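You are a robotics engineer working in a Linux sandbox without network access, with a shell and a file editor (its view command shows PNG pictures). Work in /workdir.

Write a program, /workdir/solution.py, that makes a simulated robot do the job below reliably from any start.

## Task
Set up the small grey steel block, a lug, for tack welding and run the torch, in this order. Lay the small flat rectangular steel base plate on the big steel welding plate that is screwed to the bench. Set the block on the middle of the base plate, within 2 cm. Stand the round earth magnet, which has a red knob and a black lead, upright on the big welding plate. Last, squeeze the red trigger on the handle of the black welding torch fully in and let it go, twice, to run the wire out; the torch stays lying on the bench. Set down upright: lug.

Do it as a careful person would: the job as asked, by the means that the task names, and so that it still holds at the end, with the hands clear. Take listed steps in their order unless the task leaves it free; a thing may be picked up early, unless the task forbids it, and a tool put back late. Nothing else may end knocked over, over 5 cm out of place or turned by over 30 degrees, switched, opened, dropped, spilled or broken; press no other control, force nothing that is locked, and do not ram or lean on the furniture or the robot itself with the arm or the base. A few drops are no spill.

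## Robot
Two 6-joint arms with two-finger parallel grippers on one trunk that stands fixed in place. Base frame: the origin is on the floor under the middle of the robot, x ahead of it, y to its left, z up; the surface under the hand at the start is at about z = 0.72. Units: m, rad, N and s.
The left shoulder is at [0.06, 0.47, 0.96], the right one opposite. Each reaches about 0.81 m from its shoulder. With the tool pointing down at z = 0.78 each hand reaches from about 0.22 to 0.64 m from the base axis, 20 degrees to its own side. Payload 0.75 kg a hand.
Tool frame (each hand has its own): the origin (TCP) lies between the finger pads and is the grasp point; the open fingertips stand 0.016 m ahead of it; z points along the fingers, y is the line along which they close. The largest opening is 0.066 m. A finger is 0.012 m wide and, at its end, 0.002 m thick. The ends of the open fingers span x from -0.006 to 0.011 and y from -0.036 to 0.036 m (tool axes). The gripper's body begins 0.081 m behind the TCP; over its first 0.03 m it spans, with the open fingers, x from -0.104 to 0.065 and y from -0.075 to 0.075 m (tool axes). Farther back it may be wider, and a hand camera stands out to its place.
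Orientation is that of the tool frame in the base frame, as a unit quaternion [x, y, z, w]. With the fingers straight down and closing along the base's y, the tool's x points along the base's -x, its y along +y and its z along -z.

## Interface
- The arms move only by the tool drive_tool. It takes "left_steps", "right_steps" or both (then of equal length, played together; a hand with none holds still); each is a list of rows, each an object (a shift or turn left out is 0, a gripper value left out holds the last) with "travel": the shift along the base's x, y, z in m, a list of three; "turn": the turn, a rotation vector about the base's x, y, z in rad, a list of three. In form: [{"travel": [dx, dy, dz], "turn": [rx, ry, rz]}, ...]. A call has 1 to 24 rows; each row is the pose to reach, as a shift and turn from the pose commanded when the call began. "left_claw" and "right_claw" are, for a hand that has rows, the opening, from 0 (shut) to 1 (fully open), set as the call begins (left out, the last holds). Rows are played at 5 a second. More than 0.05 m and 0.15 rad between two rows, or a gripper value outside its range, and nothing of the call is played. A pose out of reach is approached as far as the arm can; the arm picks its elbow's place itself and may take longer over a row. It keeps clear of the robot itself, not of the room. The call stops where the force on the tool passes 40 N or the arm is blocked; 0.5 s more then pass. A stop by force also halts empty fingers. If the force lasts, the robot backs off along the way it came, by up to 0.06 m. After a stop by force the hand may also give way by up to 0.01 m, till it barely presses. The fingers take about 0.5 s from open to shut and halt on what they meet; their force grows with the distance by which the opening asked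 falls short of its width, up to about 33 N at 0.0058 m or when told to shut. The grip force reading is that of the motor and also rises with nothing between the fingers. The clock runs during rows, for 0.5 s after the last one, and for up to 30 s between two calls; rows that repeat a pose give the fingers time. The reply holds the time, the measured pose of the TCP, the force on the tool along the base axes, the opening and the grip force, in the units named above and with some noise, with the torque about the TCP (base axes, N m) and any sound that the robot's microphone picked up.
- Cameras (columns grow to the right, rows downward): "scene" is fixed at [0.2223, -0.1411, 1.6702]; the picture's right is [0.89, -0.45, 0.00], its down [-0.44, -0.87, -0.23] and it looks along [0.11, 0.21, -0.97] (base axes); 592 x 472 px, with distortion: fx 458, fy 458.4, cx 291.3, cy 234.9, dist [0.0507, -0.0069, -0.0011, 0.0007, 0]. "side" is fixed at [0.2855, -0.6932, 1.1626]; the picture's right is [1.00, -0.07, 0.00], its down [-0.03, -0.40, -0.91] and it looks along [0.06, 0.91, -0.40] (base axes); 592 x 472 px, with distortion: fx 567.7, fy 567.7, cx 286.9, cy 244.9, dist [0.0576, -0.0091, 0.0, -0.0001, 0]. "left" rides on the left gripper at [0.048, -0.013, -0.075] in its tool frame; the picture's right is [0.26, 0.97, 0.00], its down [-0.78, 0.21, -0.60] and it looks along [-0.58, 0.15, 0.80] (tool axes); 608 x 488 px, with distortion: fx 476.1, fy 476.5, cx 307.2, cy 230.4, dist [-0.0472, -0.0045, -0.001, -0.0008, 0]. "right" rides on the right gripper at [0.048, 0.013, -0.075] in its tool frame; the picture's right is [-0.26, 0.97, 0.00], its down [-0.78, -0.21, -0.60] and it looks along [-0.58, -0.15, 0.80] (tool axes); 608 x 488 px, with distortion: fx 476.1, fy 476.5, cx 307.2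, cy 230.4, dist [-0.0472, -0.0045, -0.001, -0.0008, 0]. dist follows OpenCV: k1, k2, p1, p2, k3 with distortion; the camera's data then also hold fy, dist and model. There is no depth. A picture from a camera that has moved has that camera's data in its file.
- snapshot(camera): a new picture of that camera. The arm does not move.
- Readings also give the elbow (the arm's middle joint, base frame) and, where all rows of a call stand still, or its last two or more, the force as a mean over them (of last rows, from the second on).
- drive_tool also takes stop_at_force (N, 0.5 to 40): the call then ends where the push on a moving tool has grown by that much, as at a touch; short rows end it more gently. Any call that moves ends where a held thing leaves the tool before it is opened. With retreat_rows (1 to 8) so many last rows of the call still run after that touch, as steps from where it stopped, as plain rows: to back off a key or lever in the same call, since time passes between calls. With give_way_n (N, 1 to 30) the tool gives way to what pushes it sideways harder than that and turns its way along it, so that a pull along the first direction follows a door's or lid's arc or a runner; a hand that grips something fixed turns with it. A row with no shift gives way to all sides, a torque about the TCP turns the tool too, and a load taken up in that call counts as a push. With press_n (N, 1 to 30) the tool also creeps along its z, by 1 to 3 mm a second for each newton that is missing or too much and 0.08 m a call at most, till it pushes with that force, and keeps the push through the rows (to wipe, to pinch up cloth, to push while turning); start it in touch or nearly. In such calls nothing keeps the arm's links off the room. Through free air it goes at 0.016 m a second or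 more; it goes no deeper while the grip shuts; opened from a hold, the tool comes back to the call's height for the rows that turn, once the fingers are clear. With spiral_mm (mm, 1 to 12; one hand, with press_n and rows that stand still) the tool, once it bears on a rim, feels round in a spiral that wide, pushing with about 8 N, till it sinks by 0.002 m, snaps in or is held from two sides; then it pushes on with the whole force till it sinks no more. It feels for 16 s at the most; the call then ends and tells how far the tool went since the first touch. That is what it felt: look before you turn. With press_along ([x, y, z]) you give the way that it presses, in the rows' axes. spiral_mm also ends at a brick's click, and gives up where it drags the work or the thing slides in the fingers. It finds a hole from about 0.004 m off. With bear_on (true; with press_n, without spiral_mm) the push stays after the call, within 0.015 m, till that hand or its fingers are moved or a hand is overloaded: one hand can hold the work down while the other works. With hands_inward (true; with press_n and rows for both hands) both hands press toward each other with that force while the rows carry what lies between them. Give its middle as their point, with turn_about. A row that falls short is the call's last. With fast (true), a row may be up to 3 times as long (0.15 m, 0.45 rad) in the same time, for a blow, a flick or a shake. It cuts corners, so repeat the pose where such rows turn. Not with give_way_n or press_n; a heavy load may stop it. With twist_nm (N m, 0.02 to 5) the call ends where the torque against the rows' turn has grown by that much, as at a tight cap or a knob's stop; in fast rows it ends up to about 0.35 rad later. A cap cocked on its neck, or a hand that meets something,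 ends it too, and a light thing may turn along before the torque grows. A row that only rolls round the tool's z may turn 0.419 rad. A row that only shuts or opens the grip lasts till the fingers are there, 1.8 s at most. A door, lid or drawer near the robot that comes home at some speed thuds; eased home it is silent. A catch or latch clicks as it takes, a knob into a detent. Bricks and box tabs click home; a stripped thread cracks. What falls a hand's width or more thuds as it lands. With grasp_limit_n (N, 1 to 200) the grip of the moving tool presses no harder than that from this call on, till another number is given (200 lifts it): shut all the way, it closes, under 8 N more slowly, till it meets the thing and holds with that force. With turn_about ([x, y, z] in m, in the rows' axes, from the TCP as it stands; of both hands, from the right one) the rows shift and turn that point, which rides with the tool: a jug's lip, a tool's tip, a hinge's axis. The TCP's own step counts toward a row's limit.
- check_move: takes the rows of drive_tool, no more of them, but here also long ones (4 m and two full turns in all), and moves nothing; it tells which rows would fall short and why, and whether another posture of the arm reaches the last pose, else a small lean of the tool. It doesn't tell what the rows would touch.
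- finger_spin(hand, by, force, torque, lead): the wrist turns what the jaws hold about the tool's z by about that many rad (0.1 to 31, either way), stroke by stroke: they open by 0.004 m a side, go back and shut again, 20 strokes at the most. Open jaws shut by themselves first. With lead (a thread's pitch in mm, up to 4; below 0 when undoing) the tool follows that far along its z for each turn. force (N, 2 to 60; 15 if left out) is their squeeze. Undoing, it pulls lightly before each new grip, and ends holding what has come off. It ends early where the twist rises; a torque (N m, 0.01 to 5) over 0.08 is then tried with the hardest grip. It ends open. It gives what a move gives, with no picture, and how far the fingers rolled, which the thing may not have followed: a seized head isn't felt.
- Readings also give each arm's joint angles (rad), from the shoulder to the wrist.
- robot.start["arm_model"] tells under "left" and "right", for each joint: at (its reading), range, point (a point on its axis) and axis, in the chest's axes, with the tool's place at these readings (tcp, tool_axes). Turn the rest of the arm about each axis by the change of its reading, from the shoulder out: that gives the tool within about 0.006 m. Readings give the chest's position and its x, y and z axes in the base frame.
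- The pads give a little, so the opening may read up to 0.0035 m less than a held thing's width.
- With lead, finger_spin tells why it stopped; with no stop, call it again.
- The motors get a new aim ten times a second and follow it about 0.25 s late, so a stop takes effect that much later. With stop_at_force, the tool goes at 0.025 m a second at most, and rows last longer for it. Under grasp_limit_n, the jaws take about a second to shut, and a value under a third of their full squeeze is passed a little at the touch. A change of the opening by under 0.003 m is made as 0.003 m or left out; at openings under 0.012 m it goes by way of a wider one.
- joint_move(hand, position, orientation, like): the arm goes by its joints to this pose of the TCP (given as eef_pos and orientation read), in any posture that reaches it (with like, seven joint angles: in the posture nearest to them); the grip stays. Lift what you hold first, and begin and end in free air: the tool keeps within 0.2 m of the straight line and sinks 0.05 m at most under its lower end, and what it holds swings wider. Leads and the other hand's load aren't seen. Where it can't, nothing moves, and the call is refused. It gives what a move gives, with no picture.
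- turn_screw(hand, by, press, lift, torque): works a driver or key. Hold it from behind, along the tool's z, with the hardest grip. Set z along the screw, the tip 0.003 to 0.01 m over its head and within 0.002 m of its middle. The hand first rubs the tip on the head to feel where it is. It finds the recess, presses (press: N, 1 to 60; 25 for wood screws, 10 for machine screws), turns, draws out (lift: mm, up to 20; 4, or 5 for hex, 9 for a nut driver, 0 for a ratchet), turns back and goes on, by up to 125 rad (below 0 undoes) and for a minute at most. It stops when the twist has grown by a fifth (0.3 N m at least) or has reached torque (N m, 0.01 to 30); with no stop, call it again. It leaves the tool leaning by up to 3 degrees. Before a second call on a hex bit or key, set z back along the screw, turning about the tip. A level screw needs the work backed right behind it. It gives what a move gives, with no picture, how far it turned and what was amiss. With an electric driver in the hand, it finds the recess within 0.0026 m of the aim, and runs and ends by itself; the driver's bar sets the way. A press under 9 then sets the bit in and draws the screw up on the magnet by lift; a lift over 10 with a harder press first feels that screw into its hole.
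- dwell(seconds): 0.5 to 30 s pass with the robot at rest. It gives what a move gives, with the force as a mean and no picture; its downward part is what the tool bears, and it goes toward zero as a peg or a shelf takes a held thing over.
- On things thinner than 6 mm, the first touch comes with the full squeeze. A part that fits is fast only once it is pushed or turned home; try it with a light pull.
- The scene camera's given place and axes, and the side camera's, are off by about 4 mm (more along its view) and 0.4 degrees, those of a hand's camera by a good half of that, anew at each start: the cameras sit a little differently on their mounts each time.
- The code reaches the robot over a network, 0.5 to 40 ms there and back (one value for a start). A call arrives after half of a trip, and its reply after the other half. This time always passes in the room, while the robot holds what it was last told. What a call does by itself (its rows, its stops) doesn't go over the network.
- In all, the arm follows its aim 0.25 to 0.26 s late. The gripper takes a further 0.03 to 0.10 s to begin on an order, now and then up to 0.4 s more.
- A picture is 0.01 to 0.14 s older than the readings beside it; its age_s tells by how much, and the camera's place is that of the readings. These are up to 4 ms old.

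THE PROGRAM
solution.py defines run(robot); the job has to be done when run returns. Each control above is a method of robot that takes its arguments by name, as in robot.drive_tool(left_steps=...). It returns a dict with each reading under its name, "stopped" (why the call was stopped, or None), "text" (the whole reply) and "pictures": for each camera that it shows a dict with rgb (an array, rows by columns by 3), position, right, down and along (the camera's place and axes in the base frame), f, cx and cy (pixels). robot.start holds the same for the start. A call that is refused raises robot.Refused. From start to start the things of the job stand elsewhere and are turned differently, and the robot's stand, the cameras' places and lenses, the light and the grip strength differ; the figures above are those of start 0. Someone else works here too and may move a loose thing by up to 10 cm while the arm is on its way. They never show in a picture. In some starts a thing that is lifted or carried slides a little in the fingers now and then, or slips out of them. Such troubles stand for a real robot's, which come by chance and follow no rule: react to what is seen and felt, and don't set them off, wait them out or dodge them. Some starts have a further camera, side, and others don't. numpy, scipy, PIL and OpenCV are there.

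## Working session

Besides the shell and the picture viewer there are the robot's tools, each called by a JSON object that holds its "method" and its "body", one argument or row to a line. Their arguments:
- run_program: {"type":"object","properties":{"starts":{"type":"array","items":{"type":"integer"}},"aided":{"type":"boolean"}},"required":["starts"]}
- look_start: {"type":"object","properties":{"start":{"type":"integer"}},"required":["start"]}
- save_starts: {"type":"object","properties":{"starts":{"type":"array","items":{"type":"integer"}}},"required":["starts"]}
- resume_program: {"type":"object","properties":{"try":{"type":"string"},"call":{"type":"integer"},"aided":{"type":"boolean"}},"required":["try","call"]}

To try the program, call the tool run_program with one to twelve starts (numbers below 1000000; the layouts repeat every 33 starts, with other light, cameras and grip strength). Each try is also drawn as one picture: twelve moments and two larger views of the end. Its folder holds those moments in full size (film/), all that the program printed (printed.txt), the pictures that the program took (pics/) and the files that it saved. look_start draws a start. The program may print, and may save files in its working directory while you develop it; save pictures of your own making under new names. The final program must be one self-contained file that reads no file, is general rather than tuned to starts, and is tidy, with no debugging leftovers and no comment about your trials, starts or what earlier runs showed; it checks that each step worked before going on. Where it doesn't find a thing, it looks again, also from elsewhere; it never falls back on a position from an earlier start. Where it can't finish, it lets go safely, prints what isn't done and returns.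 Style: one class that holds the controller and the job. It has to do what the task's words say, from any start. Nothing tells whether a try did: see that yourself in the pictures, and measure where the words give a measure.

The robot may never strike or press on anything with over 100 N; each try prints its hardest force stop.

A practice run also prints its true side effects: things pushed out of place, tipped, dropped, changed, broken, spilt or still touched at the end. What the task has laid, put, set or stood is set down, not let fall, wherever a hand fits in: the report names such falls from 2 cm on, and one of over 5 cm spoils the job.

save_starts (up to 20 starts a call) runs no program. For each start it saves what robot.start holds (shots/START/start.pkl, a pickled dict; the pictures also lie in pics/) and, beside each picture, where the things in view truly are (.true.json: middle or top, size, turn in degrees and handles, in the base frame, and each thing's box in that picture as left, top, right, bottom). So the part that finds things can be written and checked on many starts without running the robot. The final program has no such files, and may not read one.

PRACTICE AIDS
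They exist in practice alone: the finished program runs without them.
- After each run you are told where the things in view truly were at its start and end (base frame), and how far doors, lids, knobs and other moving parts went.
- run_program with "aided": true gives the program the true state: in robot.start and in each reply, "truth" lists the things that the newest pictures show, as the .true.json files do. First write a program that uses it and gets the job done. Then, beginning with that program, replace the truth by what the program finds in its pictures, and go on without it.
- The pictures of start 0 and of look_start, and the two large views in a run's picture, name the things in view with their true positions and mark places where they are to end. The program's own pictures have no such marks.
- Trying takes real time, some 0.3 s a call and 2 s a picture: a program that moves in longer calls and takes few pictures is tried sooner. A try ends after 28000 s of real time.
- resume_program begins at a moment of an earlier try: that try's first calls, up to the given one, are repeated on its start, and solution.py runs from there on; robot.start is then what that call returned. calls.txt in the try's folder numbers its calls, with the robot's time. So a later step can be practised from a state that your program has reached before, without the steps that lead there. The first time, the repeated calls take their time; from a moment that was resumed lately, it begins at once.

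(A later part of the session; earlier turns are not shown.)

View /workdir/view/a.png

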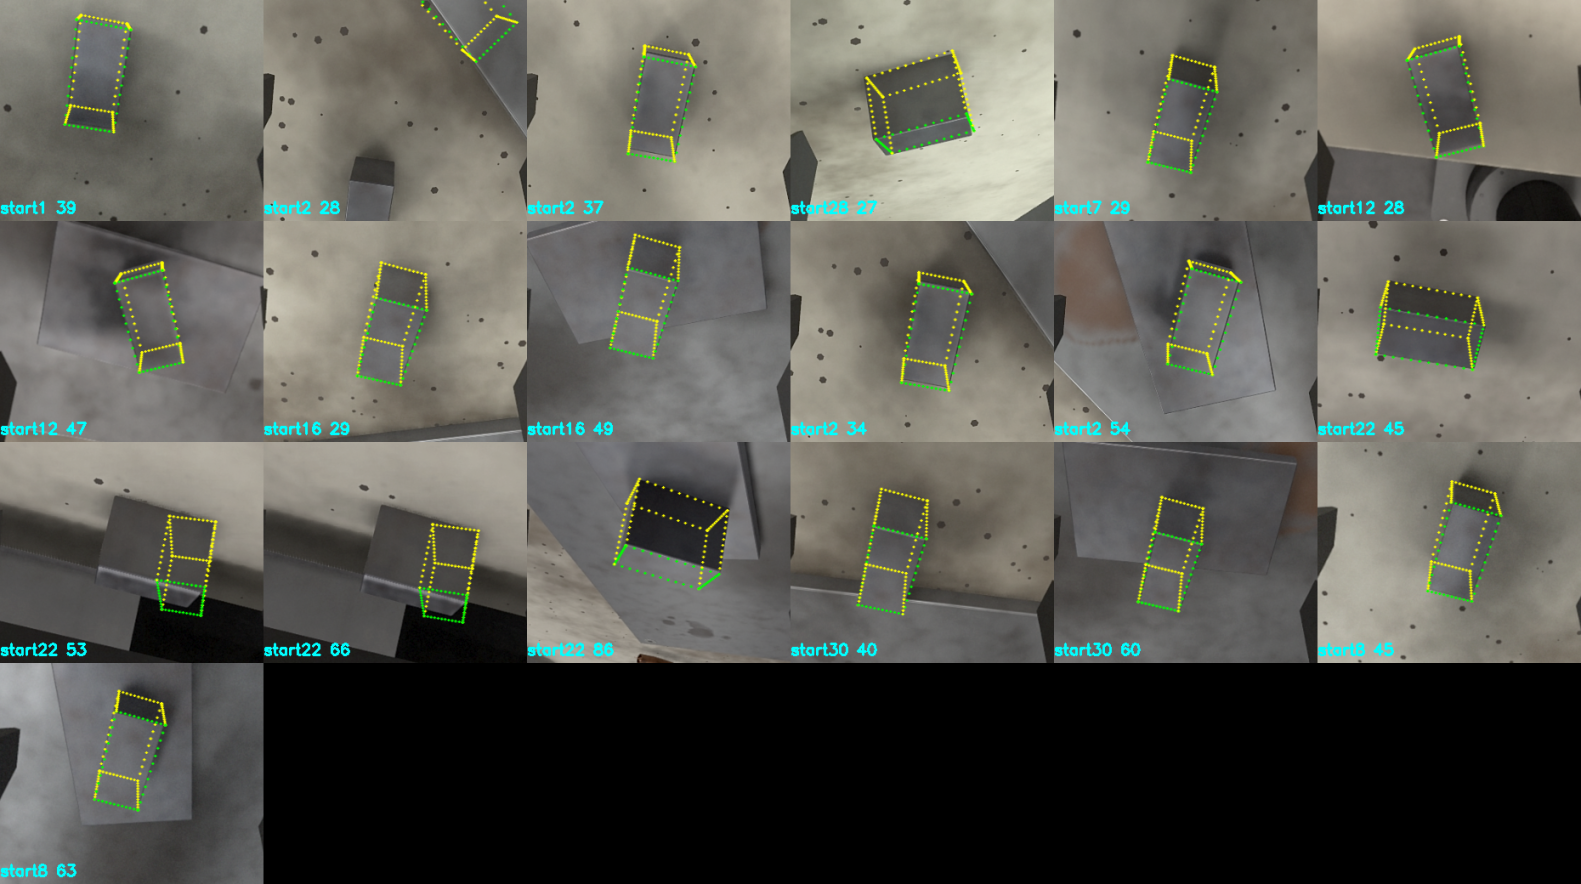

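```bash
cd /workdir/dev; ls; wc -l p1.py p1b.py p2.py p3.py dbg0.py; cat p1.py
```

```text
ba.py
ba2.py
ba_m.pkl
ba_out.pkl
common.py
dbg0.py
fing.pkl
fing.py
grip.py
gt.py
kin.py
map0.npy
mont.py
old
ov.py
p1.py
p1b.py
p2.py
p3.py
st2.py
stack.py
summ.py
summ2.py
t1.py
t10.py
t11.py
t12.py
t13.py
t14.py
t15.py
t16.py
t17.py
t18.py
t19.py
t2.py
t20.py
t21.py
t22.py
t3.py
t4.py
t5.py
t6.py
t7.py
t8.py
t9.py
  364 p1.py
   73 p1b.py
  225 p2.py
  347 p3.py
   72 dbg0.py
 1081 total
"""Set up a lug for tack welding and run the torch, with a two-armed robot.

The scene camera gives the rough places of things; the hand cameras guide every grasp.
A hand's pose is written (x, y, z, yaw, lean): yaw turns the hand about the vertical, and
lean tips the fingers forward about the line along which they close.
"""
import itertools
from types import SimpleNamespace

import cv2
import numpy as np
from scipy.spatial.transform import Rotation

BENCH_Z = 0.72
UP = np.array([0.0, 0.0, 1.0])

# Sizes of the things (length, width, height).
WELDING_PLATE = (0.40, 0.30, 0.012)
BASE_PLATE = (0.10, 0.06, 0.008)
LUG = (0.04, 0.02, 0.03)
LUG_FALLEN = ((0.04, 0.03, 0.02), (0.03, 0.02, 0.04))
MAGNET = (0.05, 0.05, 0.046)
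TORCH_HANDLE = (0.055, 0.042, 0.03)   # the part of the handle that bears the trigger
PLATE_Z = BENCH_Z + WELDING_PLATE[2]

# The gripper, in the tool frame.
OPENING = 0.066
FINGER_OUTLINE = np.array([[0.0165, 0.0481, -0.020], [0.0091, 0.0331, 0.016],
                           [-0.0013, 0.0330, 0.016], [-0.0133, 0.0361, -0.020]])
FINGER_ROOT = np.array([[0.027, 0.063, -0.05], [0.027, 0.037, -0.05], [-0.024, 0.037, -0.05]])


# ---------------------------------------------------------------- geometry

def about(axis, angle):
    """Rotation matrices about the x (0), y (1) or z (2) axis; angle may be an array."""
    angle = np.asarray(angle, float)
    i, j = (axis + 1) % 3, (axis + 2) % 3
    out = np.zeros(angle.shape + (3, 3))
    out[..., axis, axis] = 1
    out[..., i, i] = out[..., j, j] = np.cos(angle)
    out[..., j, i] = np.sin(angle)
    out[..., i, j] = -np.sin(angle)
    return out


def rotation(vector):
    return Rotation.from_rotvec(vector).as_matrix()


def wrap(angle, period=2 * np.pi):
    return (angle + period / 2) % period - period / 2


def thing_at(xy, z, yaw, size):
    """A thing whose foot has its middle at (xy, z) and whose length points along yaw."""
    return SimpleNamespace(foot=np.array([xy[0], xy[1], z], float), yaw=float(yaw), size=size)


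def to_base(thing, points):
    return np.asarray(points, float) @ about(2, thing.yaw).T + thing.foot


def to_local(thing, points):
    return (np.asarray(points, float) - thing.foot) @ about(2, thing.yaw)


def corners(xs, ys, zs):
    return np.array([[x, y, z] for x in xs for y in ys for z in zs], float)


def top_face(size):
    return corners((-size[0] / 2, size[0] / 2), (-size[1] / 2, size[1] / 2), (size[2],))


def circles(*rings):
    """Points on level circles, each given as (radius, height)."""
    angle = np.linspace(0, 2 * np.pi, 36, endpoint=False)
    return np.vstack([np.c_[r * np.cos(angle), r * np.sin(angle), np.full(36, z)]
                      for r, z in rings])


def on_steel(thing):
    return thing.foot[2] > BENCH_Z + 0.006


def coloured_parts(thing):
    """The convex, evenly coloured parts by which a thing is seen: (colour, points)."""
    size = thing.size
    if size == MAGNET:
        return [("red", circles((0.016, 0.030), (0.016, 0.042), (0.012, 0.046)))]
    if size == TORCH_HANDLE:
        return [("red", corners((-0.026, 0.026), (-0.0207, -0.0143), (0.012, 0.020))),
                ("teal", corners((-0.022, 0.028), (0.0, 0.010), (0.030,)))]
    return [("any" if on_steel(thing) else "steel", top_face(size))]


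# ---------------------------------------------------------------- pictures

def make_view(picture):
    """A picture with its camera; `usable` marks the pixels that nothing known hides."""
    axes = np.array([picture["right"], picture["down"], picture["along"]], float).T
    rgb = np.asarray(picture["rgb"], np.float32)
    usable = np.zeros(rgb.shape[:2], np.uint8)
    usable[3:-3, 3:-3] = 1
    matrix = np.array([[picture["f"], 0, picture["cx"]],
                       [0, picture.get("fy", picture["f"]), picture["cy"]], [0, 0, 1]], float)
    return SimpleNamespace(rgb=rgb, usable=usable, matrix=matrix,
                           dist=np.array(picture.get("dist", [0] * 5), float),
                           pos=np.array(picture["position"], float),
                           rot=Rotation.from_matrix(axes).as_matrix())


def project(view, points):
    """Pixels of points; those behind the camera land far outside the picture."""
    local = (np.asarray(points, float) - view.pos) @ view.rot
    depth = np.maximum(local[..., 2], 0.002)
    x, y = local[..., 0] / depth, local[..., 1] / depth
    k1, k2, p1, p2, k3 = view.dist
    r2 = x * x + y * y
    near = np.minimum(r2, 1.5)
    gain = 1 + near * (k1 + near * (k2 + near * k3))
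    inside = r2 < 1.5
    xd = x * gain + inside * (2 * p1 * x * y + p2 * (r2 + 2 * x * x))
    yd = y * gain + inside * (p1 * (r2 + 2 * y * y) + 2 * p2 * x * y)
    pixels = np.stack([xd, yd], -1) * np.diag(view.matrix)[:2] + view.matrix[:2, 2]
    return np.where(local[..., 2:] > 0.002, pixels, pixels + 1e4 * (np.abs(pixels) < 1e3))


def on_level(view, pixels, z):
    """The points at height z that these pixels show."""
    flat = cv2.undistortPoints(np.asarray(pixels, float).reshape(-1, 1, 2), view.matrix, view.dist)
    rays = np.c_[flat.reshape(-1, 2), np.ones(len(flat))] @ view.rot.T
    return view.pos + rays * ((z - view.pos[2]) / np.minimum(rays[:, 2:], -1e-3))


def sample(image, pixels):
    pixels = np.asarray(pixels, np.float32)
    return cv2.remap(image, pixels[..., 0], pixels[..., 1], cv2.INTER_LINEAR,
                     borderMode=cv2.BORDER_CONSTANT)


def hide(view, points, margin):
    """Mark the convex hull of these points as hidden, and `margin` pixels round it."""
    ahead = (points - view.pos) @ view.rot[:, 2] > 0.004
    if ahead.sum() >= 3:
        pixels = np.clip(project(view, points[ahead]), -8000, 8000)
        hull = cv2.convexHull(pixels.round().astype(np.int32))
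        cv2.fillConvexPoly(view.usable, hull, 0)
        cv2.polylines(view.usable, [hull], True, 0, 2 * margin + 1)


def tint(view, colour):
    """How strongly each pixel has this colour, whatever the brightness of the light.

    Steel is more violet than the bench, and the small parts more so than the welding plate.
    """
    r, g, b = np.log(cv2.GaussianBlur(view.rgb, (0, 0), 1.0) + 6).transpose(2, 0, 1)
    if colour == "steel":
        return b + 0.5 * r - 1.5 * g
    if colour == "red":
        return r - g - np.maximum(g - b, 0) * 1.3
    return np.minimum(g, b) - r


def edge_image(view, colour):
    """An image that is higher on a part of this colour than round it, with unbiased edges."""
    r, g, b = cv2.GaussianBlur(view.rgb, (0, 0), 1.0).transpose(2, 0, 1)
    if colour == "steel":
        ratio = (b + 6) / ((r + g) / 2 + 6)
        bench = np.percentile(ratio[(g > np.median(g)) & (r < 1.25 * g)], 30)
        return b - bench * (r + g) / 2
    if colour == "red":
        return r - 1.6 * g + 0.5 * b
    if colour == "teal":
        return (g + b) / 2 - r
    return -(r + g + b) / 3


def outline(view, points, closed=True):
    """Points along the outline of a convex part (or an open line), and their outward normals."""
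    pixels = project(view, points)
    if closed:
        order = cv2.convexHull(pixels.astype(np.float32), returnPoints=False).ravel()
        pairs = zip(order, np.roll(order, -1))
    else:
        pairs = zip(range(len(points) - 1), range(1, len(points)))
    along, normals = [], []
    for i, j in pairs:
        side = pixels[j] - pixels[i]
        length = np.linalg.norm(side) + 1e-9
        normal = np.array([side[1], -side[0]]) / length
        normal *= np.sign(normal @ (pixels[i] - pixels.mean(0)))
        count = int(np.clip(length / 3, 1, 60))
        end = min(0.5, 4 / length)
        along += [points[i] + (points[j] - points[i]) * t for t in np.linspace(end, 1 - end, count)]
        normals += [normal] * count
    return np.array(along), np.array(normals)


def moved_view(view, pivot, change):
    """The view with its camera shifted by change[:3] and turned about pivot by change[3:]."""
    turn = rotation(change[3:])
    return SimpleNamespace(**{**vars(view), "rot": turn @ view.rot,
                              "pos": pivot + change[:3] + turn @ (view.pos - pivot)})


def find_edges(view, image, pixels, normals, reach, either_way):
    """For each outline pixel: the distance along its normal to the best edge, and its strength."""
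    steps = np.arange(-reach - 1, reach + 1.01, 0.5)
    line = pixels[:, None] + steps[:, None] * normals[:, None]
    tangent = normals[:, None, ::-1] * [1, -1]
    profile = sum(sample(image, line + k * tangent) for k in (-2, 0, 2)) / 3
    free = sample(view.usable, line) > 0
    fall = (profile[:, :-4] - profile[:, 4:]) * (free[:, :-4] & free[:, 4:])
    fall, steps = np.abs(fall) if either_way else fall, steps[2:-2]
    best = (fall * (1 - 0.3 * (steps / reach) ** 2))[:, 1:-1].argmax(1) + 1
    before, peak, after = (fall[np.arange(len(best)), best + k] for k in (-1, 0, 1))
    fine = np.clip(0.5 * (before - after) / np.minimum(before - 2 * peak + after, -1e-6), -1, 1)
    return steps[best] + 0.5 * fine, peak, free[:, len(steps) // 2 + 2]


def fit_camera(view, parts, pivot, spread, reaches, closed=True):
    """Move the camera until the outlines of parts (colour, points) lie on edges of the picture.

    `spread` is the expected size of each of the six changes, `reaches` the search distances
    in pixels. Returns the change, and the share of the unhidden outline that lies on an edge.
    """
    images = {colour: edge_image(view, colour) for colour, _ in parts}
    change, share = np.zeros(6), 0.0
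    for reach in reaches:
        now = moved_view(view, pivot, change)
        found = []
        for colour, shape in parts:
            points, normals = outline(now, shape, closed)
            pixels = project(now, points)
            offset, strength, seen = find_edges(view, images[colour], pixels, normals, reach,
                                                colour == "any")
            if seen.sum() >= 4:
                weight = np.clip(strength / max(np.percentile(strength[seen], 60), 1.0), 0, 1) ** 2
                goal = pixels + offset[:, None] * normals
                found.append(np.c_[points, normals, goal, weight][seen])
        if not found:
            return change, 0.0
        points, normals, goal, weight = np.split(np.vstack(found), [3, 5, 7], axis=1)
        weight = weight[:, 0]

        def misses(trial):
            return ((project(moved_view(view, pivot, trial), points) - goal) * normals).sum(1)

        for width in np.array([0.6, 0.4, 0.25, 0.25]) * reach:
            miss = misses(change)
            slope = np.stack([misses(change + step) - miss for step in np.eye(6) * 1e-5], 1) / 1e-5
            trust = weight / (1 + (miss / width) ** 2) ** 2 * min(1, 30 / len(miss)) / width
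            normal = slope.T * trust @ slope + np.diag(1 / spread ** 2)
            change = change - np.linalg.solve(normal, slope.T * trust @ miss + change / spread ** 2)
        share = np.mean((np.abs(misses(change)) < 1.5) & (weight > 0.08))
    return change, share


def level_grid(half, step):
    axis = np.arange(-half, half + 1) * step
    return np.stack([*np.meshgrid(axis, axis), np.zeros((len(axis),) * 2)], -1)


def find_rectangles(view, like, radius, step, turns):
    """Places round a steel box, at its level, where its top may be, as (score, thing).

    The score, up to 1, tells how well the steel's tint falls across all four sides.
    """
    size, centre = like.size, to_base(like, [0, 0, like.size[2]])
    contrast = 0.035 if on_steel(like) else 0.1
    band = max(3, round(min(0.28 * size[1], 0.014) / step)) | 1
    half = int((radius + 0.7 * size[0]) / step)
    grid = level_grid(half, step)
    pixels = project(view, grid + centre)
    free = sample(np.float32(view.usable & (view.rgb.mean(2) > 16)), pixels)
    flat = np.dstack([sample(tint(view, "steel"), pixels) * free, free])
    long, short = size[0] / 2 / step, size[1] / 2 / step
    found = []
    for yaw in turns:
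        warp = cv2.getRotationMatrix2D((half, half), np.degrees(yaw), 1)
        turned = cv2.warpAffine(flat, warp, flat.shape[:2])
        falls = []
        for dim, (away, length) in enumerate([(short, long), (long, short)]):
            box = (int(1.7 * length) | 1, band)
            strip = cv2.blur(turned, box[::-1] if dim else box, borderType=cv2.BORDER_CONSTANT)
            mean = np.where(strip[..., 1] > 0.3, strip[..., 0] / (strip[..., 1] + 1e-6), np.nan)
            for sign in (-1, 1):
                inner, outer = (np.roll(mean, sign * round(away + k * (band + 1) / 2), dim)
                                for k in (-1, 1))
                falls.append((inner - outer) / contrast)
        falls = np.clip(falls, -1, 0.9 + 0.1 * np.tanh(falls))
        sides = np.isfinite(falls).sum(0)
        score = (np.nan_to_num(falls).sum(0) / (0.5 * sides + 2)
                 + np.nan_to_num(falls, nan=1).min(0) * sides / 4) / 2
        score[(sides < 3) | (np.hypot(grid[..., 0], grid[..., 1]) > radius)] = 0
        for row, column in np.argwhere((score == cv2.dilate(score, np.ones((9, 9)))) & (score > 0.3)):
            xy = centre + about(2, yaw) @ grid[row, column]
            found.append((float(score[row, column]), thing_at(xy, like.foot[2], yaw, size)))
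    return found


def find_block(view, like, radius):
    """The place round a small block at which sharp lines run best along all its edges in view.

    Returns (score, thing); the score is the share of those edges that shows.
    """
    light = np.log(cv2.GaussianBlur(view.rgb.mean(2), (0, 0), 1.0) + 20)
    slope = np.hypot(*np.gradient(light - cv2.GaussianBlur(light, (0, 0), 3.0)))
    lines = cv2.GaussianBlur(np.minimum(slope / 0.012, 1), (0, 0), 1.5)
    lines = (lines - cv2.GaussianBlur(lines, (0, 0), 7.0)) / 0.45
    lines = np.dstack([lines * view.usable, view.usable])
    edges = []
    for faces in corners((-1, 0, 1), (-1, 0, 1), (-1, 0, 1)):
        if np.abs(faces).sum() == 2:
            along = np.linspace(-0.8, 0.8, 2 + int(150 * np.dot(faces == 0, like.size)))
            edges.append((faces, (faces + along[:, None] * (faces == 0) + UP) * like.size / 2))
    step, rim = 0.001, 26
    grid = level_grid(int(radius / step) + rim, step) + like.foot
    feet = grid[rim:-rim, rim:-rim]
    layers = {z: sample(lines, project(view, grid + z * UP))
              for z in {point[2] for _, points in edges for point in points}}
    found = []
    for yaw in like.yaw + np.radians(np.arange(-88, 89, 4)):
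        eye, total = (view.pos - feet) @ about(2, yaw), 0
        for faces, points in edges:
            starts = np.round(points @ about(2, -yaw) / step).astype(int) + rim
            edge = sum(layers[z][row:row + len(feet), column:column + len(feet)]
                       for z, (column, row, _) in zip(points[:, 2], starts))
            edge[..., 0] = np.minimum(edge[..., 0], 0.8 * edge[..., 1] + 0.2 * edge[..., 0])
            total = total + edge * ((eye - points[0]) * faces > 0).any(-1, keepdims=True)
        score = total[..., 0] / np.maximum(total[..., 1], 24)
        foot = feet[np.unravel_index(score.argmax(), score.shape)]
        found.append((float(score.max()), thing_at(foot, foot[2], yaw, like.size)))
    return max(found, key=lambda item: item[0])


def find_patches(view, colour, least, z):
    """Patches of a colour, taken as lying at height z, as things of their apparent size."""
    mask = ((tint(view, colour) > least) & (view.usable > 0)).astype(np.uint8)
    patches = []
    for contour in cv2.findContours(mask, cv2.RETR_EXTERNAL, cv2.CHAIN_APPROX_NONE)[0]:
        if len(contour) >= 8:
            flat = on_level(view, contour[:, 0], z)[:, :2]
            centre, (a, b), angle = cv2.minAreaRect((flat * 1000).astype(np.float32))
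            yaw = np.radians(angle if a >= b else angle + 90)
            patches.append(thing_at(np.array(centre) / 1000, z, yaw,
                                    (max(a, b) / 1000, min(a, b) / 1000, 0)))
    return patches


def fit_thing(view, thing, pivot, spread, reaches):
    """Refine a thing's place. What tilt and height it seems to have is the camera's error.

    Returns the thing, that error (a turn about pivot and a rise), and the outline's share.
    """
    parts = [(colour, to_base(thing, points)) for colour, points in coloured_parts(thing)]
    change, share = fit_camera(view, parts, pivot, np.array(spread), reaches)
    turn = rotation(change[3:])
    swing = np.arctan2(turn[1, 0] - turn[0, 1], turn[0, 0] + turn[1, 1])
    xy = pivot + about(2, -swing) @ (thing.foot - pivot - change[:3] * [1, 1, 0])
    fitted = thing_at(xy, thing.foot[2], thing.yaw - swing, thing.size)
    return fitted, about(2, -swing) @ turn, change[2], share
```

```bash
cd /workdir/dev; cat p1b.py; cat dbg0.py
```

```text
def find_welding_plate(view):
    """The welding plate, with its y pointing away from the robot; None if it is not seen."""
    found = find_rectangles(view, thing_at((0.55, 0), BENCH_Z, 0, WELDING_PLATE), 0.6, 0.006,
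                            np.radians(np.arange(0, 180, 3)))
    if not found or found[0][0] < 0.5:
        return None
    plate = found[0][1]
    plate = fit_thing(view, plate, plate.foot, (0.02, 0.02, 0.005, 0.003, 0.003, 0.1), (6, 4, 2.5))[0]
    plate.yaw += np.pi * (to_local(plate, np.zeros(3))[1] > 0)
    return plate


def find_things(view, size, level, centre, radius):
    """Where things of this size seem to stand at this level, as (score up to 1, thing)."""
    if size == MAGNET:
        return [(1 - np.linalg.norm(np.subtract(patch.size[:2], (0.035, 0.032))) / 0.04,
                 thing_at(patch.foot, level, 0, size))
                for patch in find_patches(view, "red", 0.5, level + 0.038)]
    if size != TORCH_HANDLE:
        step, turn = (0.003, 7.5) if size == BASE_PLATE else (0.002, 15)
        return find_rectangles(view, thing_at(centre, level, 0, size), radius, step,
                               np.radians(np.arange(0, 180, turn)))
    found, teal = [], tint(view, "teal")
    for patch, flip in itertools.product(find_patches(view, "red", 0.5, level + 0.018), (0, np.pi)):
        torch = thing_at(patch.foot, level, patch.yaw + flip, size)
        torch.foot = to_base(torch, [0, 0.018, 0])
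        label = to_base(torch, corners((-0.012, 0, 0.012), (0.001, 0.005, 0.009), (0.03,)))
        misfit = np.linalg.norm(np.subtract(patch.size[:2], (0.05, 0.008))) / 0.06
        found.append((min(sample(teal, project(view, label[None])).mean() / 0.12, 1) - misfit, torch))
    return found


def by_lines(thing):
    """A lug that stands on steel has that steel's tint, and shows only by its edges."""
    return on_steel(thing) and thing.size in (LUG, *LUG_FALLEN)


def search_near(view, thing, radius):
    """The likeliest place of a thing within a radius of where it was, or None."""
    size = thing.size
    if size in (MAGNET, TORCH_HANDLE):
        middle = to_base(thing, [0, 0, 0.036] if size == MAGNET else [0, -0.016, 0.02])
        found = []
        for patch in find_patches(view, "red", 0.5, middle[2]):
            ray = patch.foot - view.pos
            foot = thing.foot + view.pos + ray * (ray @ (middle - view.pos)) / (ray @ ray) - middle
            if np.linalg.norm(foot - thing.foot) < radius:
                found.append((patch.size[1], thing_at(foot, foot[2], thing.yaw, size)))
    else:
        poses, swing = ((BASE_PLATE,), 16) if size == BASE_PLATE else ((LUG, *LUG_FALLEN), 88)
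        turns = thing.yaw + np.radians(np.arange(-swing, swing + 1, 4))
        found = [(score - 0.15 * (pose != size), box) for pose in poses
                 for score, box in find_rectangles(view, thing_at(thing.foot, thing.foot[2], 0, pose),
                                                   radius, 0.001, turns, by_lines(thing))
                 if score > 0.45 or not on_steel(thing)]
    return max(found, key=lambda item: item[0])[1] if found else None


def closer_look(view, thing, pivot, radius):
    """The thing as a hand's camera shows it, with that camera's tilt and rise; None if not there."""
    level = thing.foot[2]
    if radius or by_lines(thing):
        thing = search_near(view, thing, max(radius, 0.012))
    if thing is None:
        return None
    spread = (0.01, 0.01, 0.006, 0.03, 0.03, 0.001 if thing.size == MAGNET else 0.1)
    reaches = (8, 4, 3) if by_lines(thing) else (24, 12, 6, 3)
    thing, turn, rise, share = fit_thing(view, thing, pivot, spread, reaches)
    rise -= thing.foot[2] - level
    thing.foot[2] = level
    return (thing, turn, rise) if share > 0.5 else None


import pickle, time, traceback, builtins
TR=open('trace.txt','w')
def print(*a,**k):
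    builtins.print(*a,file=TR,flush=True)
    if not str(a[0]).startswith(('  ','SURVEY','PLAN')): builtins.print(*[str(x)[-300:] for x in a])
np.set_printoptions(suppress=True, precision=1, linewidth=200)
LOG=[]; JL=[]
TN={BASE_PLATE:'steel base plate',LUG:'steel lug',MAGNET:'earth magnet',TORCH_HANDLE:'torch trigger'}
def fmt(t): return f'({t.foot[0]*1000:.1f},{t.foot[1]*1000:.1f},{t.foot[2]*1000:.0f}) {np.degrees(t.yaw):.1f}'
def fp(p): return f'({p[0]*1000:.1f},{p[1]*1000:.1f},{p[2]*1000:.1f}) {np.degrees(p[3]):.1f} {np.degrees(p[4]):.1f}'
def pack(view): return SimpleNamespace(**{**vars(view),'rgb':view.rgb.astype(np.uint8),'usable':view.usable.copy()})
class Spy:
    def __init__(s,robot): s.r=robot; s.start=robot.start; s.Refused=robot.Refused; s.T={}; s.n=0; s.up(robot.start)
    def up(s,r):
        t=r.get('truth')
        if t:
            for x in (t['things'] if isinstance(t,dict) else t): s.T[x['name']]=x
        return r
    def __getattr__(s,k):
        def f(**kw):
            s.n+=1
            return s.up(getattr(s.r,k)(**kw))
        return f
_fit=fit_thing
def fit_thing(view,thing,pivot,spread,reaches,*a,**k):
    r=_fit(view,thing,pivot,spread,reaches,*a,**k); LAST['fit']=r
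    return r
LAST={}
class Dbg(Job):
    def truth(self,kind):
        t=self.robot.T[TN[kind]]; c=np.array(t['centre'])
        if kind==TORCH_HANDLE:
            y=np.arctan2(t['axis'][1],t['axis'][0])-np.pi/2
            return thing_at(c+about(2,y)@[0,.016,0],BENCH_Z,y,kind)
        return thing_at(c,t['foot_top_z'][0],np.radians(t['yaw']),kind)
    def drive(self,hand,stops,**k):
        a=self.arms[hand]; q0,s0,f0=a.joints,a.side,a.friction
        try: super().drive(hand,stops,**k)
        finally:
            g=stops[-1]; JL.append(dict(hand=hand,q0=q0,s0=s0,f0=f0,s1=a.side,qg=joint_angles(hand,g[:3]-a.rise*UP,a.tilt.T@tool_axes(g)),qr=joint_angles(hand,*self.read_pose(hand)),hold=a.holding,touch=k.get('touching',False),n=self.robot.n))
            e=self.pose(hand)-stops[-1]
            print(f"  #{self.robot.n} t{self.reading['clock']} {hand[0]} to {fp(stops[-1])} err {e[:3]*1000} {np.degrees(wrap(e[3:]))} F{np.round(self.reading[hand+'_contact_force'])} w{self.width(hand)*1000:.1f}",'touch' if k.get('touching') else a.friction[1:3]*1000)
    def set_fingers(self,hand,o,*a,**k):
        w=super().set_fingers(hand,o,*a,**k); print(f"  #{self.robot.n} fingers {o} w {w*1000:.1f} grip {self.reading[hand+'_grip_force']} at {fp(self.pose(hand))}",self.reading['stopped']); return w
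    def look(self,camera):
        v=super().look(camera)
        LOG.append(dict(n=self.robot.n,cam=camera,view=pack(v),T=dict(self.robot.T),things=dict(self.things),plate=self.plate,pose=self.true_pose(camera) if camera in HANDS else None))
        return v
    def sight(self,hand,thing,radius):
        LAST['fit']=None
        try: return super().sight(hand,thing,radius)
        finally:
            LOG[-1].update(thing=thing,radius=radius); r=LAST['fit']; a=self.arms[hand]
            print(f"  #{self.robot.n} sight {fmt(thing)} ->",r and f"{fmt(r[0])} share {r[3]:.2f}",f"tilt {np.degrees(Rotation.from_matrix(a.tilt).as_rotvec())} rise {a.rise*1000:.1f} mount {a.mount_share:.2f}")
    def transfer(self,kind,plan):
        print(f"PLAN {TN[kind]} {plan.hand} cost {plan.cost:.1f} turn {np.degrees(plan.turn):.0f} lean {np.degrees(plan.lean):.0f} goal {fmt(plan.goal)}")
        super().transfer(kind,plan)
    def survey(self):
        self.look('scene')
        T=self.robot.T; y=np.radians(T['welding plate']['yaw'])
        self.plate=thing_at(np.array(T['welding plate']['top'])+about(2,y)@[.01,.01,0],BENCH_Z,y,WELDING_PLATE)
        for k in TN:
            self.things[k]=self.truth(k); print('SURVEY',TN[k],fmt(self.things[k]),'tilt',T[TN[k]].get('tilt'))
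    def drag(self,*a):
        print('DRAG'); super().drag(*a)
def run(robot):
    t0=time.time()
    try: Dbg(Spy(robot)).work()
    except Exception: print(traceback.format_exc())
    pickle.dump(LOG,open('log.pkl','wb')); pickle.dump(JL,open('joints.pkl','wb'));  print('real',round(time.time()-t0))
```

```bash
cd /workdir/dev; cat p2.py
```

```text
# ---------------------------------------------------------------- arms and planning

HANDS = ("left", "right")
SHOULDER = {"left": np.array([0.06, 0.47, 0.96]), "right": np.array([0.06, -0.47, 0.96])}
UPPER_ARM, FOREARM, WRIST = 0.3059, 0.300, 0.1997
JOINT_LOW = np.array([-2.6, -2.8, 0.65, -2.6, 0.25, -2.95])
JOINT_HIGH = np.array([2.6, -0.21, 2.75, 2.6, 2.1, 2.95])
PARKED = {"left": np.array([0.0, 0.21, 0.97, -1.8, 0.0]),
          "right": np.array([0.0, -0.21, 0.97, 1.8, 0.0])}

# Boxes to keep clear of, as x, y and z ranges: the robot's platform in the base frame; the
# grinder, its rest, post and buttons, the pot, the welder and the hand tools from the middle
# of the welding plate (x to the right along it, y away from the robot); the torch in its frame.
PLATFORM = ((-0.3, 0.18), (-0.6, 0.6), (0.78, 0.84))
FIXTURES = (((0.365, 0.62), (0.035, 0.35), (0, 0.19)),
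            ((0.363, 0.43), (-0.02, 0.035), (0.105, 0.115)),
            ((0.425, 0.438), (0.008, 0.025), (0, 0.11)),
            ((0.46, 0.545), (0.0, 0.045), (0, 0.065)),
            ((0.25, 0.36), (0.17, 0.28), (0, 0.105)),
            ((0.73, 1.1), (-0.04, 0.4), (0, 0.28)),
            ((-0.36, -0.22), (-0.16, 0.11), (0, 0.04)),
            ((0.0, 0.16), (0.18, 0.26), (0, 0.04)))
TORCH = (((-0.04, 0.12), (-0.021, 0.021), (0, 0.03)),
         ((-0.11, -0.04), (-0.005, 0.015), (0, 0.022)),
         ((-0.19, -0.11), (-0.075, 0.015), (0, 0.022)))

YAWS = np.radians(np.arange(0, 360, 10))
LEANS = np.radians(np.arange(-30, 51, 10))


def tool_axes(poses):
    return about(2, poses[..., 3]) @ about(1, np.pi - poses[..., 4])


def joint_angles(hand, place, axes):
    """Waist, shoulder, elbow, forearm roll, wrist pitch and wrist roll for these tool poses."""
    reach = place - WRIST * axes[..., 2] - SHOULDER[hand]
    span = np.linalg.norm(reach, axis=-1)
    waist, rise = np.arctan2(reach[..., 1], reach[..., 0]), np.arcsin(reach[..., 2] / span)
    upper, fore = (np.arccos(np.clip((a * a + span ** 2 - b * b) / (2 * a * span), -1, 1))
                   for a, b in ((UPPER_ARM, FOREARM), (FOREARM, UPPER_ARM)))
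    w = about(1, rise - fore) @ about(2, -waist) @ axes @ about(1, -np.pi / 2)
    return np.stack([waist, -rise - upper, upper + fore, np.arctan2(w[..., 1, 0], -w[..., 2, 0]),
                     np.arccos(np.clip(w[..., 0, 0], -1, 1)),
                     np.arctan2(w[..., 0, 1], w[..., 0, 2])], -1)


def tool_pose(hand, q):
    """The tool's place and axes at these joint angles."""
    upper = about(2, q[..., 0]) @ about(1, q[..., 1])
    fore = upper @ about(1, q[..., 2])
    axes = (fore @ about(0, q[..., 3]) @ about(1, q[..., 4]) @ about(0, q[..., 5])
            @ about(1, np.pi / 2))
    return (SHOULDER[hand] + UPPER_ARM * upper[..., 0] + FOREARM * fore[..., 0]
            + WRIST * axes[..., 2]), axes


def step_between(hand, start, end):
    """The tool's shift and turn from one set of joint angles to another."""
    (origin, place), (before, after) = tool_pose(hand, np.array([start, end]))
    return place - origin, Rotation.from_matrix(after @ before.T).as_rotvec()


def pose_of(place, axes):
    yaw = np.arctan2(-axes[0, 1], axes[1, 1])
    return np.r_[place, yaw, np.arctan2(axes[:2, 2] @ [np.cos(yaw), np.sin(yaw)], -axes[2, 2])]


def backed(pose, distance, aside=0.0):
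    """The pose drawn back along the fingers, and shifted toward the camera's side."""
    moved = np.array(pose, float)
    moved[..., :3] += tool_axes(moved) @ np.array([aside, 0, -distance])
    return moved


def raised(pose, height):
    return pose + np.array([0, 0, height, 0, 0])


def path_through(hand, stops, stride):
    """Poses a stride apart that swing round the shoulder from stop to stop, and end gently."""
    stops = np.array(stops, float)
    offset = stops[:, :2] - SHOULDER[hand][:2]
    bearing = np.arctan2(offset[:, 1], offset[:, 0])
    polar = np.c_[np.hypot(*offset.T), bearing, stops[:, 2], wrap(stops[:, 3] - bearing), stops[:, 4]]
    rows = []
    for a, b in zip(polar, polar[1:]):
        d = b - a
        shift = np.linalg.norm([d[0], d[1] * max(a[0], b[0]), d[2]])
        turn = np.hypot(d[1] + d[3], d[4])
        count = int(np.ceil(max(shift / stride, turn / 0.12, 1e-6)))
        rows += [a + d * (k + 1) / count for k in range(count)]
    rows.insert(-1, b - 0.3 * d / count)
    radius, bearing, z, yaw, lean = np.array(rows).T
    return np.c_[SHOULDER[hand][0] + radius * np.cos(bearing),
                 SHOULDER[hand][1] + radius * np.sin(bearing), z, yaw + bearing, lean]


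def gripper_balls(hand):
    """Balls (x, y, z, radius) in the tool frame that cover the gripper; the fingers come first."""
    fingers = [(0.003, side * y, z, r) for side in (-1, 1) for y, z, r in
               ((0.034, 0.011, 0.005), (0.038, -0.005, 0.01), (0.042, -0.025, 0.016),
                (0.049, -0.055, 0.025))]
    rail = [(0, y, -0.088, 0.022) for y in (-0.058, -0.02, 0.02, 0.058)]
    camera = (0.052, -0.013 if hand == "left" else 0.013, -0.082, 0.02)
    body = [(-0.095, 0, -0.112, 0.03), (-0.055, 0, -0.115, 0.032)]
    return np.array(fingers + rail + [camera] + body + [(0, 0, z, 0.04) for z in (-0.13, -0.2)])


def extent(thing):
    """The thing as an obstacle: its frame and its box."""
    length, width, height = thing.size
    return thing, ((-length / 2, length / 2), (-width / 2, width / 2), (0, height))


def distance_to(obstacles, points):
    """How far each point is from the nearest obstacle."""
    nearest = np.ones(np.shape(points)[:-1])
    for frame, box in obstacles:
        low, high = np.array(box).T
        local = to_local(frame, points)
        nearest = np.minimum(nearest, np.linalg.norm(local - np.clip(local, low, high), axis=-1))
    return nearest


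def awkwardness(hand, poses, obstacles, load=np.zeros((0, 4))):
    """The cost of each pose: it grows near a joint's limit or an obstacle, and is infinite there."""
    axes = tool_axes(poses)
    q = joint_angles(hand, poses[..., :3], axes)
    margin = np.minimum(q - JOINT_LOW, JOINT_HIGH - q)
    cost = np.where(margin.min(-1) > 0, (np.clip(1 - margin / 0.4, 0, 1) ** 2).sum(-1), np.inf)
    possible = np.isfinite(cost)
    balls = np.vstack([gripper_balls(hand), load])
    centres = poses[possible][:, None, :3] + balls[:, :3] @ axes[possible].swapaxes(1, 2)
    gaps = distance_to(obstacles, centres) - balls[:, 3]
    over_bench = (centres[..., 2] - balls[:, 3] - BENCH_Z)[:, 8:len(balls) - len(load)]
    gap = np.minimum(gaps.min(1), over_bench.min(1))
    cost[possible] += np.where(gap > 0.004, 3 * np.clip(1 - gap / 0.025, 0, 1) ** 2, np.inf)
    return cost


def grip_of(size):
    """How a thing is held: how far ahead of the TCP and how high on it, the turns of the hand
    against its length that fit with their costs, and the cost of leaning."""
    turns = np.full(len(YAWS), np.inf)
    if size == MAGNET:
        return 0.006, 0.036, np.zeros(len(YAWS)), 1.0
    turns[::18] = 0
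    if size == BASE_PLATE:
        return 0.014, 0.002, turns, 8.0
    if size == TORCH_HANDLE:
        return 0.012, 0.015, turns, 3.0
    turns[9::18] = 0.5
    return 0.006, size[2] - 0.011, turns, 2.0


def grasp_pose(size, foot, yaw, lean):
    """The hand's pose on a thing that stands at foot; the last three may be arrays."""
    depth, height = grip_of(size)[:2]
    angles = np.stack(np.broadcast_arrays(foot[..., 0], yaw, lean)[1:], -1)
    axes = about(2, angles[..., 0]) @ about(1, np.pi - angles[..., 1])
    lift = height + (0.005 * np.abs(np.sin(angles[..., 1:])) if size == BASE_PLATE else 0)
    return np.concatenate([foot + lift * UP - axes @ np.array([0.004, 0, depth]), angles], -1)


def grasp_costs(hand, size, feet, yaws, obstacles):
    """The cost of holding a thing at each foot, by yaw and lean of the hand."""
    poses = grasp_pose(size, np.reshape(feet, (-1, 1, 1, 3)), yaws[:, None], LEANS)
    cost = awkwardness(hand, poses, obstacles) + grip_of(size)[3] * LEANS ** 2
    possible = np.isfinite(cost)
    cost[possible] += 0.3 * awkwardness(hand, backed(poses[possible], 0.05), obstacles)
    return cost


def best_transfer(thing, feet, prices, obstacles):
    """The easiest way to take a thing and set it down at one of these feet.

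    `prices` is the cost of the thing ending at each foot with each of YAWS.
    """
    turn_costs = grip_of(thing.size)[2]
    best = SimpleNamespace(cost=np.inf)
    for hand in HANDS:
        picks = grasp_costs(hand, thing.size, thing.foot, thing.yaw + YAWS, obstacles)[0]
        picks = picks + turn_costs[:, None]
        if np.isinf(picks).all():
            continue
        places = grasp_costs(hand, thing.size, feet, YAWS, obstacles)
        for turn, lean in np.argwhere(np.isfinite(picks)):
            swing = np.abs(wrap(YAWS - thing.yaw - YAWS[turn]))
            total = picks[turn, lean] + places[..., lean] + np.roll(prices, turn, 1) + 0.2 * swing
            spot, yaw = np.unravel_index(total.argmin(), total.shape)
            if total[spot, yaw] < best.cost:
                best = SimpleNamespace(cost=total[spot, yaw], hand=hand, turn=YAWS[turn],
                                       lean=LEANS[lean], goal=thing_at(
                                           feet[spot], feet[spot][2], YAWS[yaw] - YAWS[turn],
                                           thing.size))
    return best


def onward_costs(size, stages, feet, prices, obstacles):
    """What it costs to bring a thing on to one of these feet from each stage and each of YAWS."""
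    turn_costs = grip_of(size)[2]
    onward = np.full((len(stages), len(YAWS)), np.inf)
    for hand in HANDS:
        places = grasp_costs(hand, size, feet, YAWS, obstacles) + prices.min(1)[:, None, None]
        whole = (grasp_costs(hand, size, stages, YAWS, obstacles) + places.min((0, 1))).min(-1)
        for turn in np.flatnonzero(np.isfinite(turn_costs)):
            onward = np.minimum(onward, np.roll(whole, -turn, 1) + turn_costs[turn])
    return onward


def best_route(hand, start, goal, obstacles, load=np.zeros((0, 4))):
    """The stops from start to goal: up, across and down, as low as the obstacles let it be."""
    least = 0.03 if len(load) else 0.0
    routes = []
    for up, down in itertools.product((0, 0.015, 0.035, 0.06, 0.1, 0.16), repeat=2):
        stops = [start, raised(start, least + up), raised(goal, least + down), goal]
        path = path_through(hand, stops, 0.015)
        away = np.minimum(*(np.linalg.norm(path[:, :2] - end[:2], axis=1) for end in (start, goal)))
        cost = np.minimum(np.where(away > 0.002, awkwardness(hand, path, obstacles, load),
                                   awkwardness(hand, path, obstacles)), 30)
        routes.append((np.sort(cost)[-5:].mean() + 8 * (up + down), stops))
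    return min(routes, key=lambda route: route[0])[1][1:]
```

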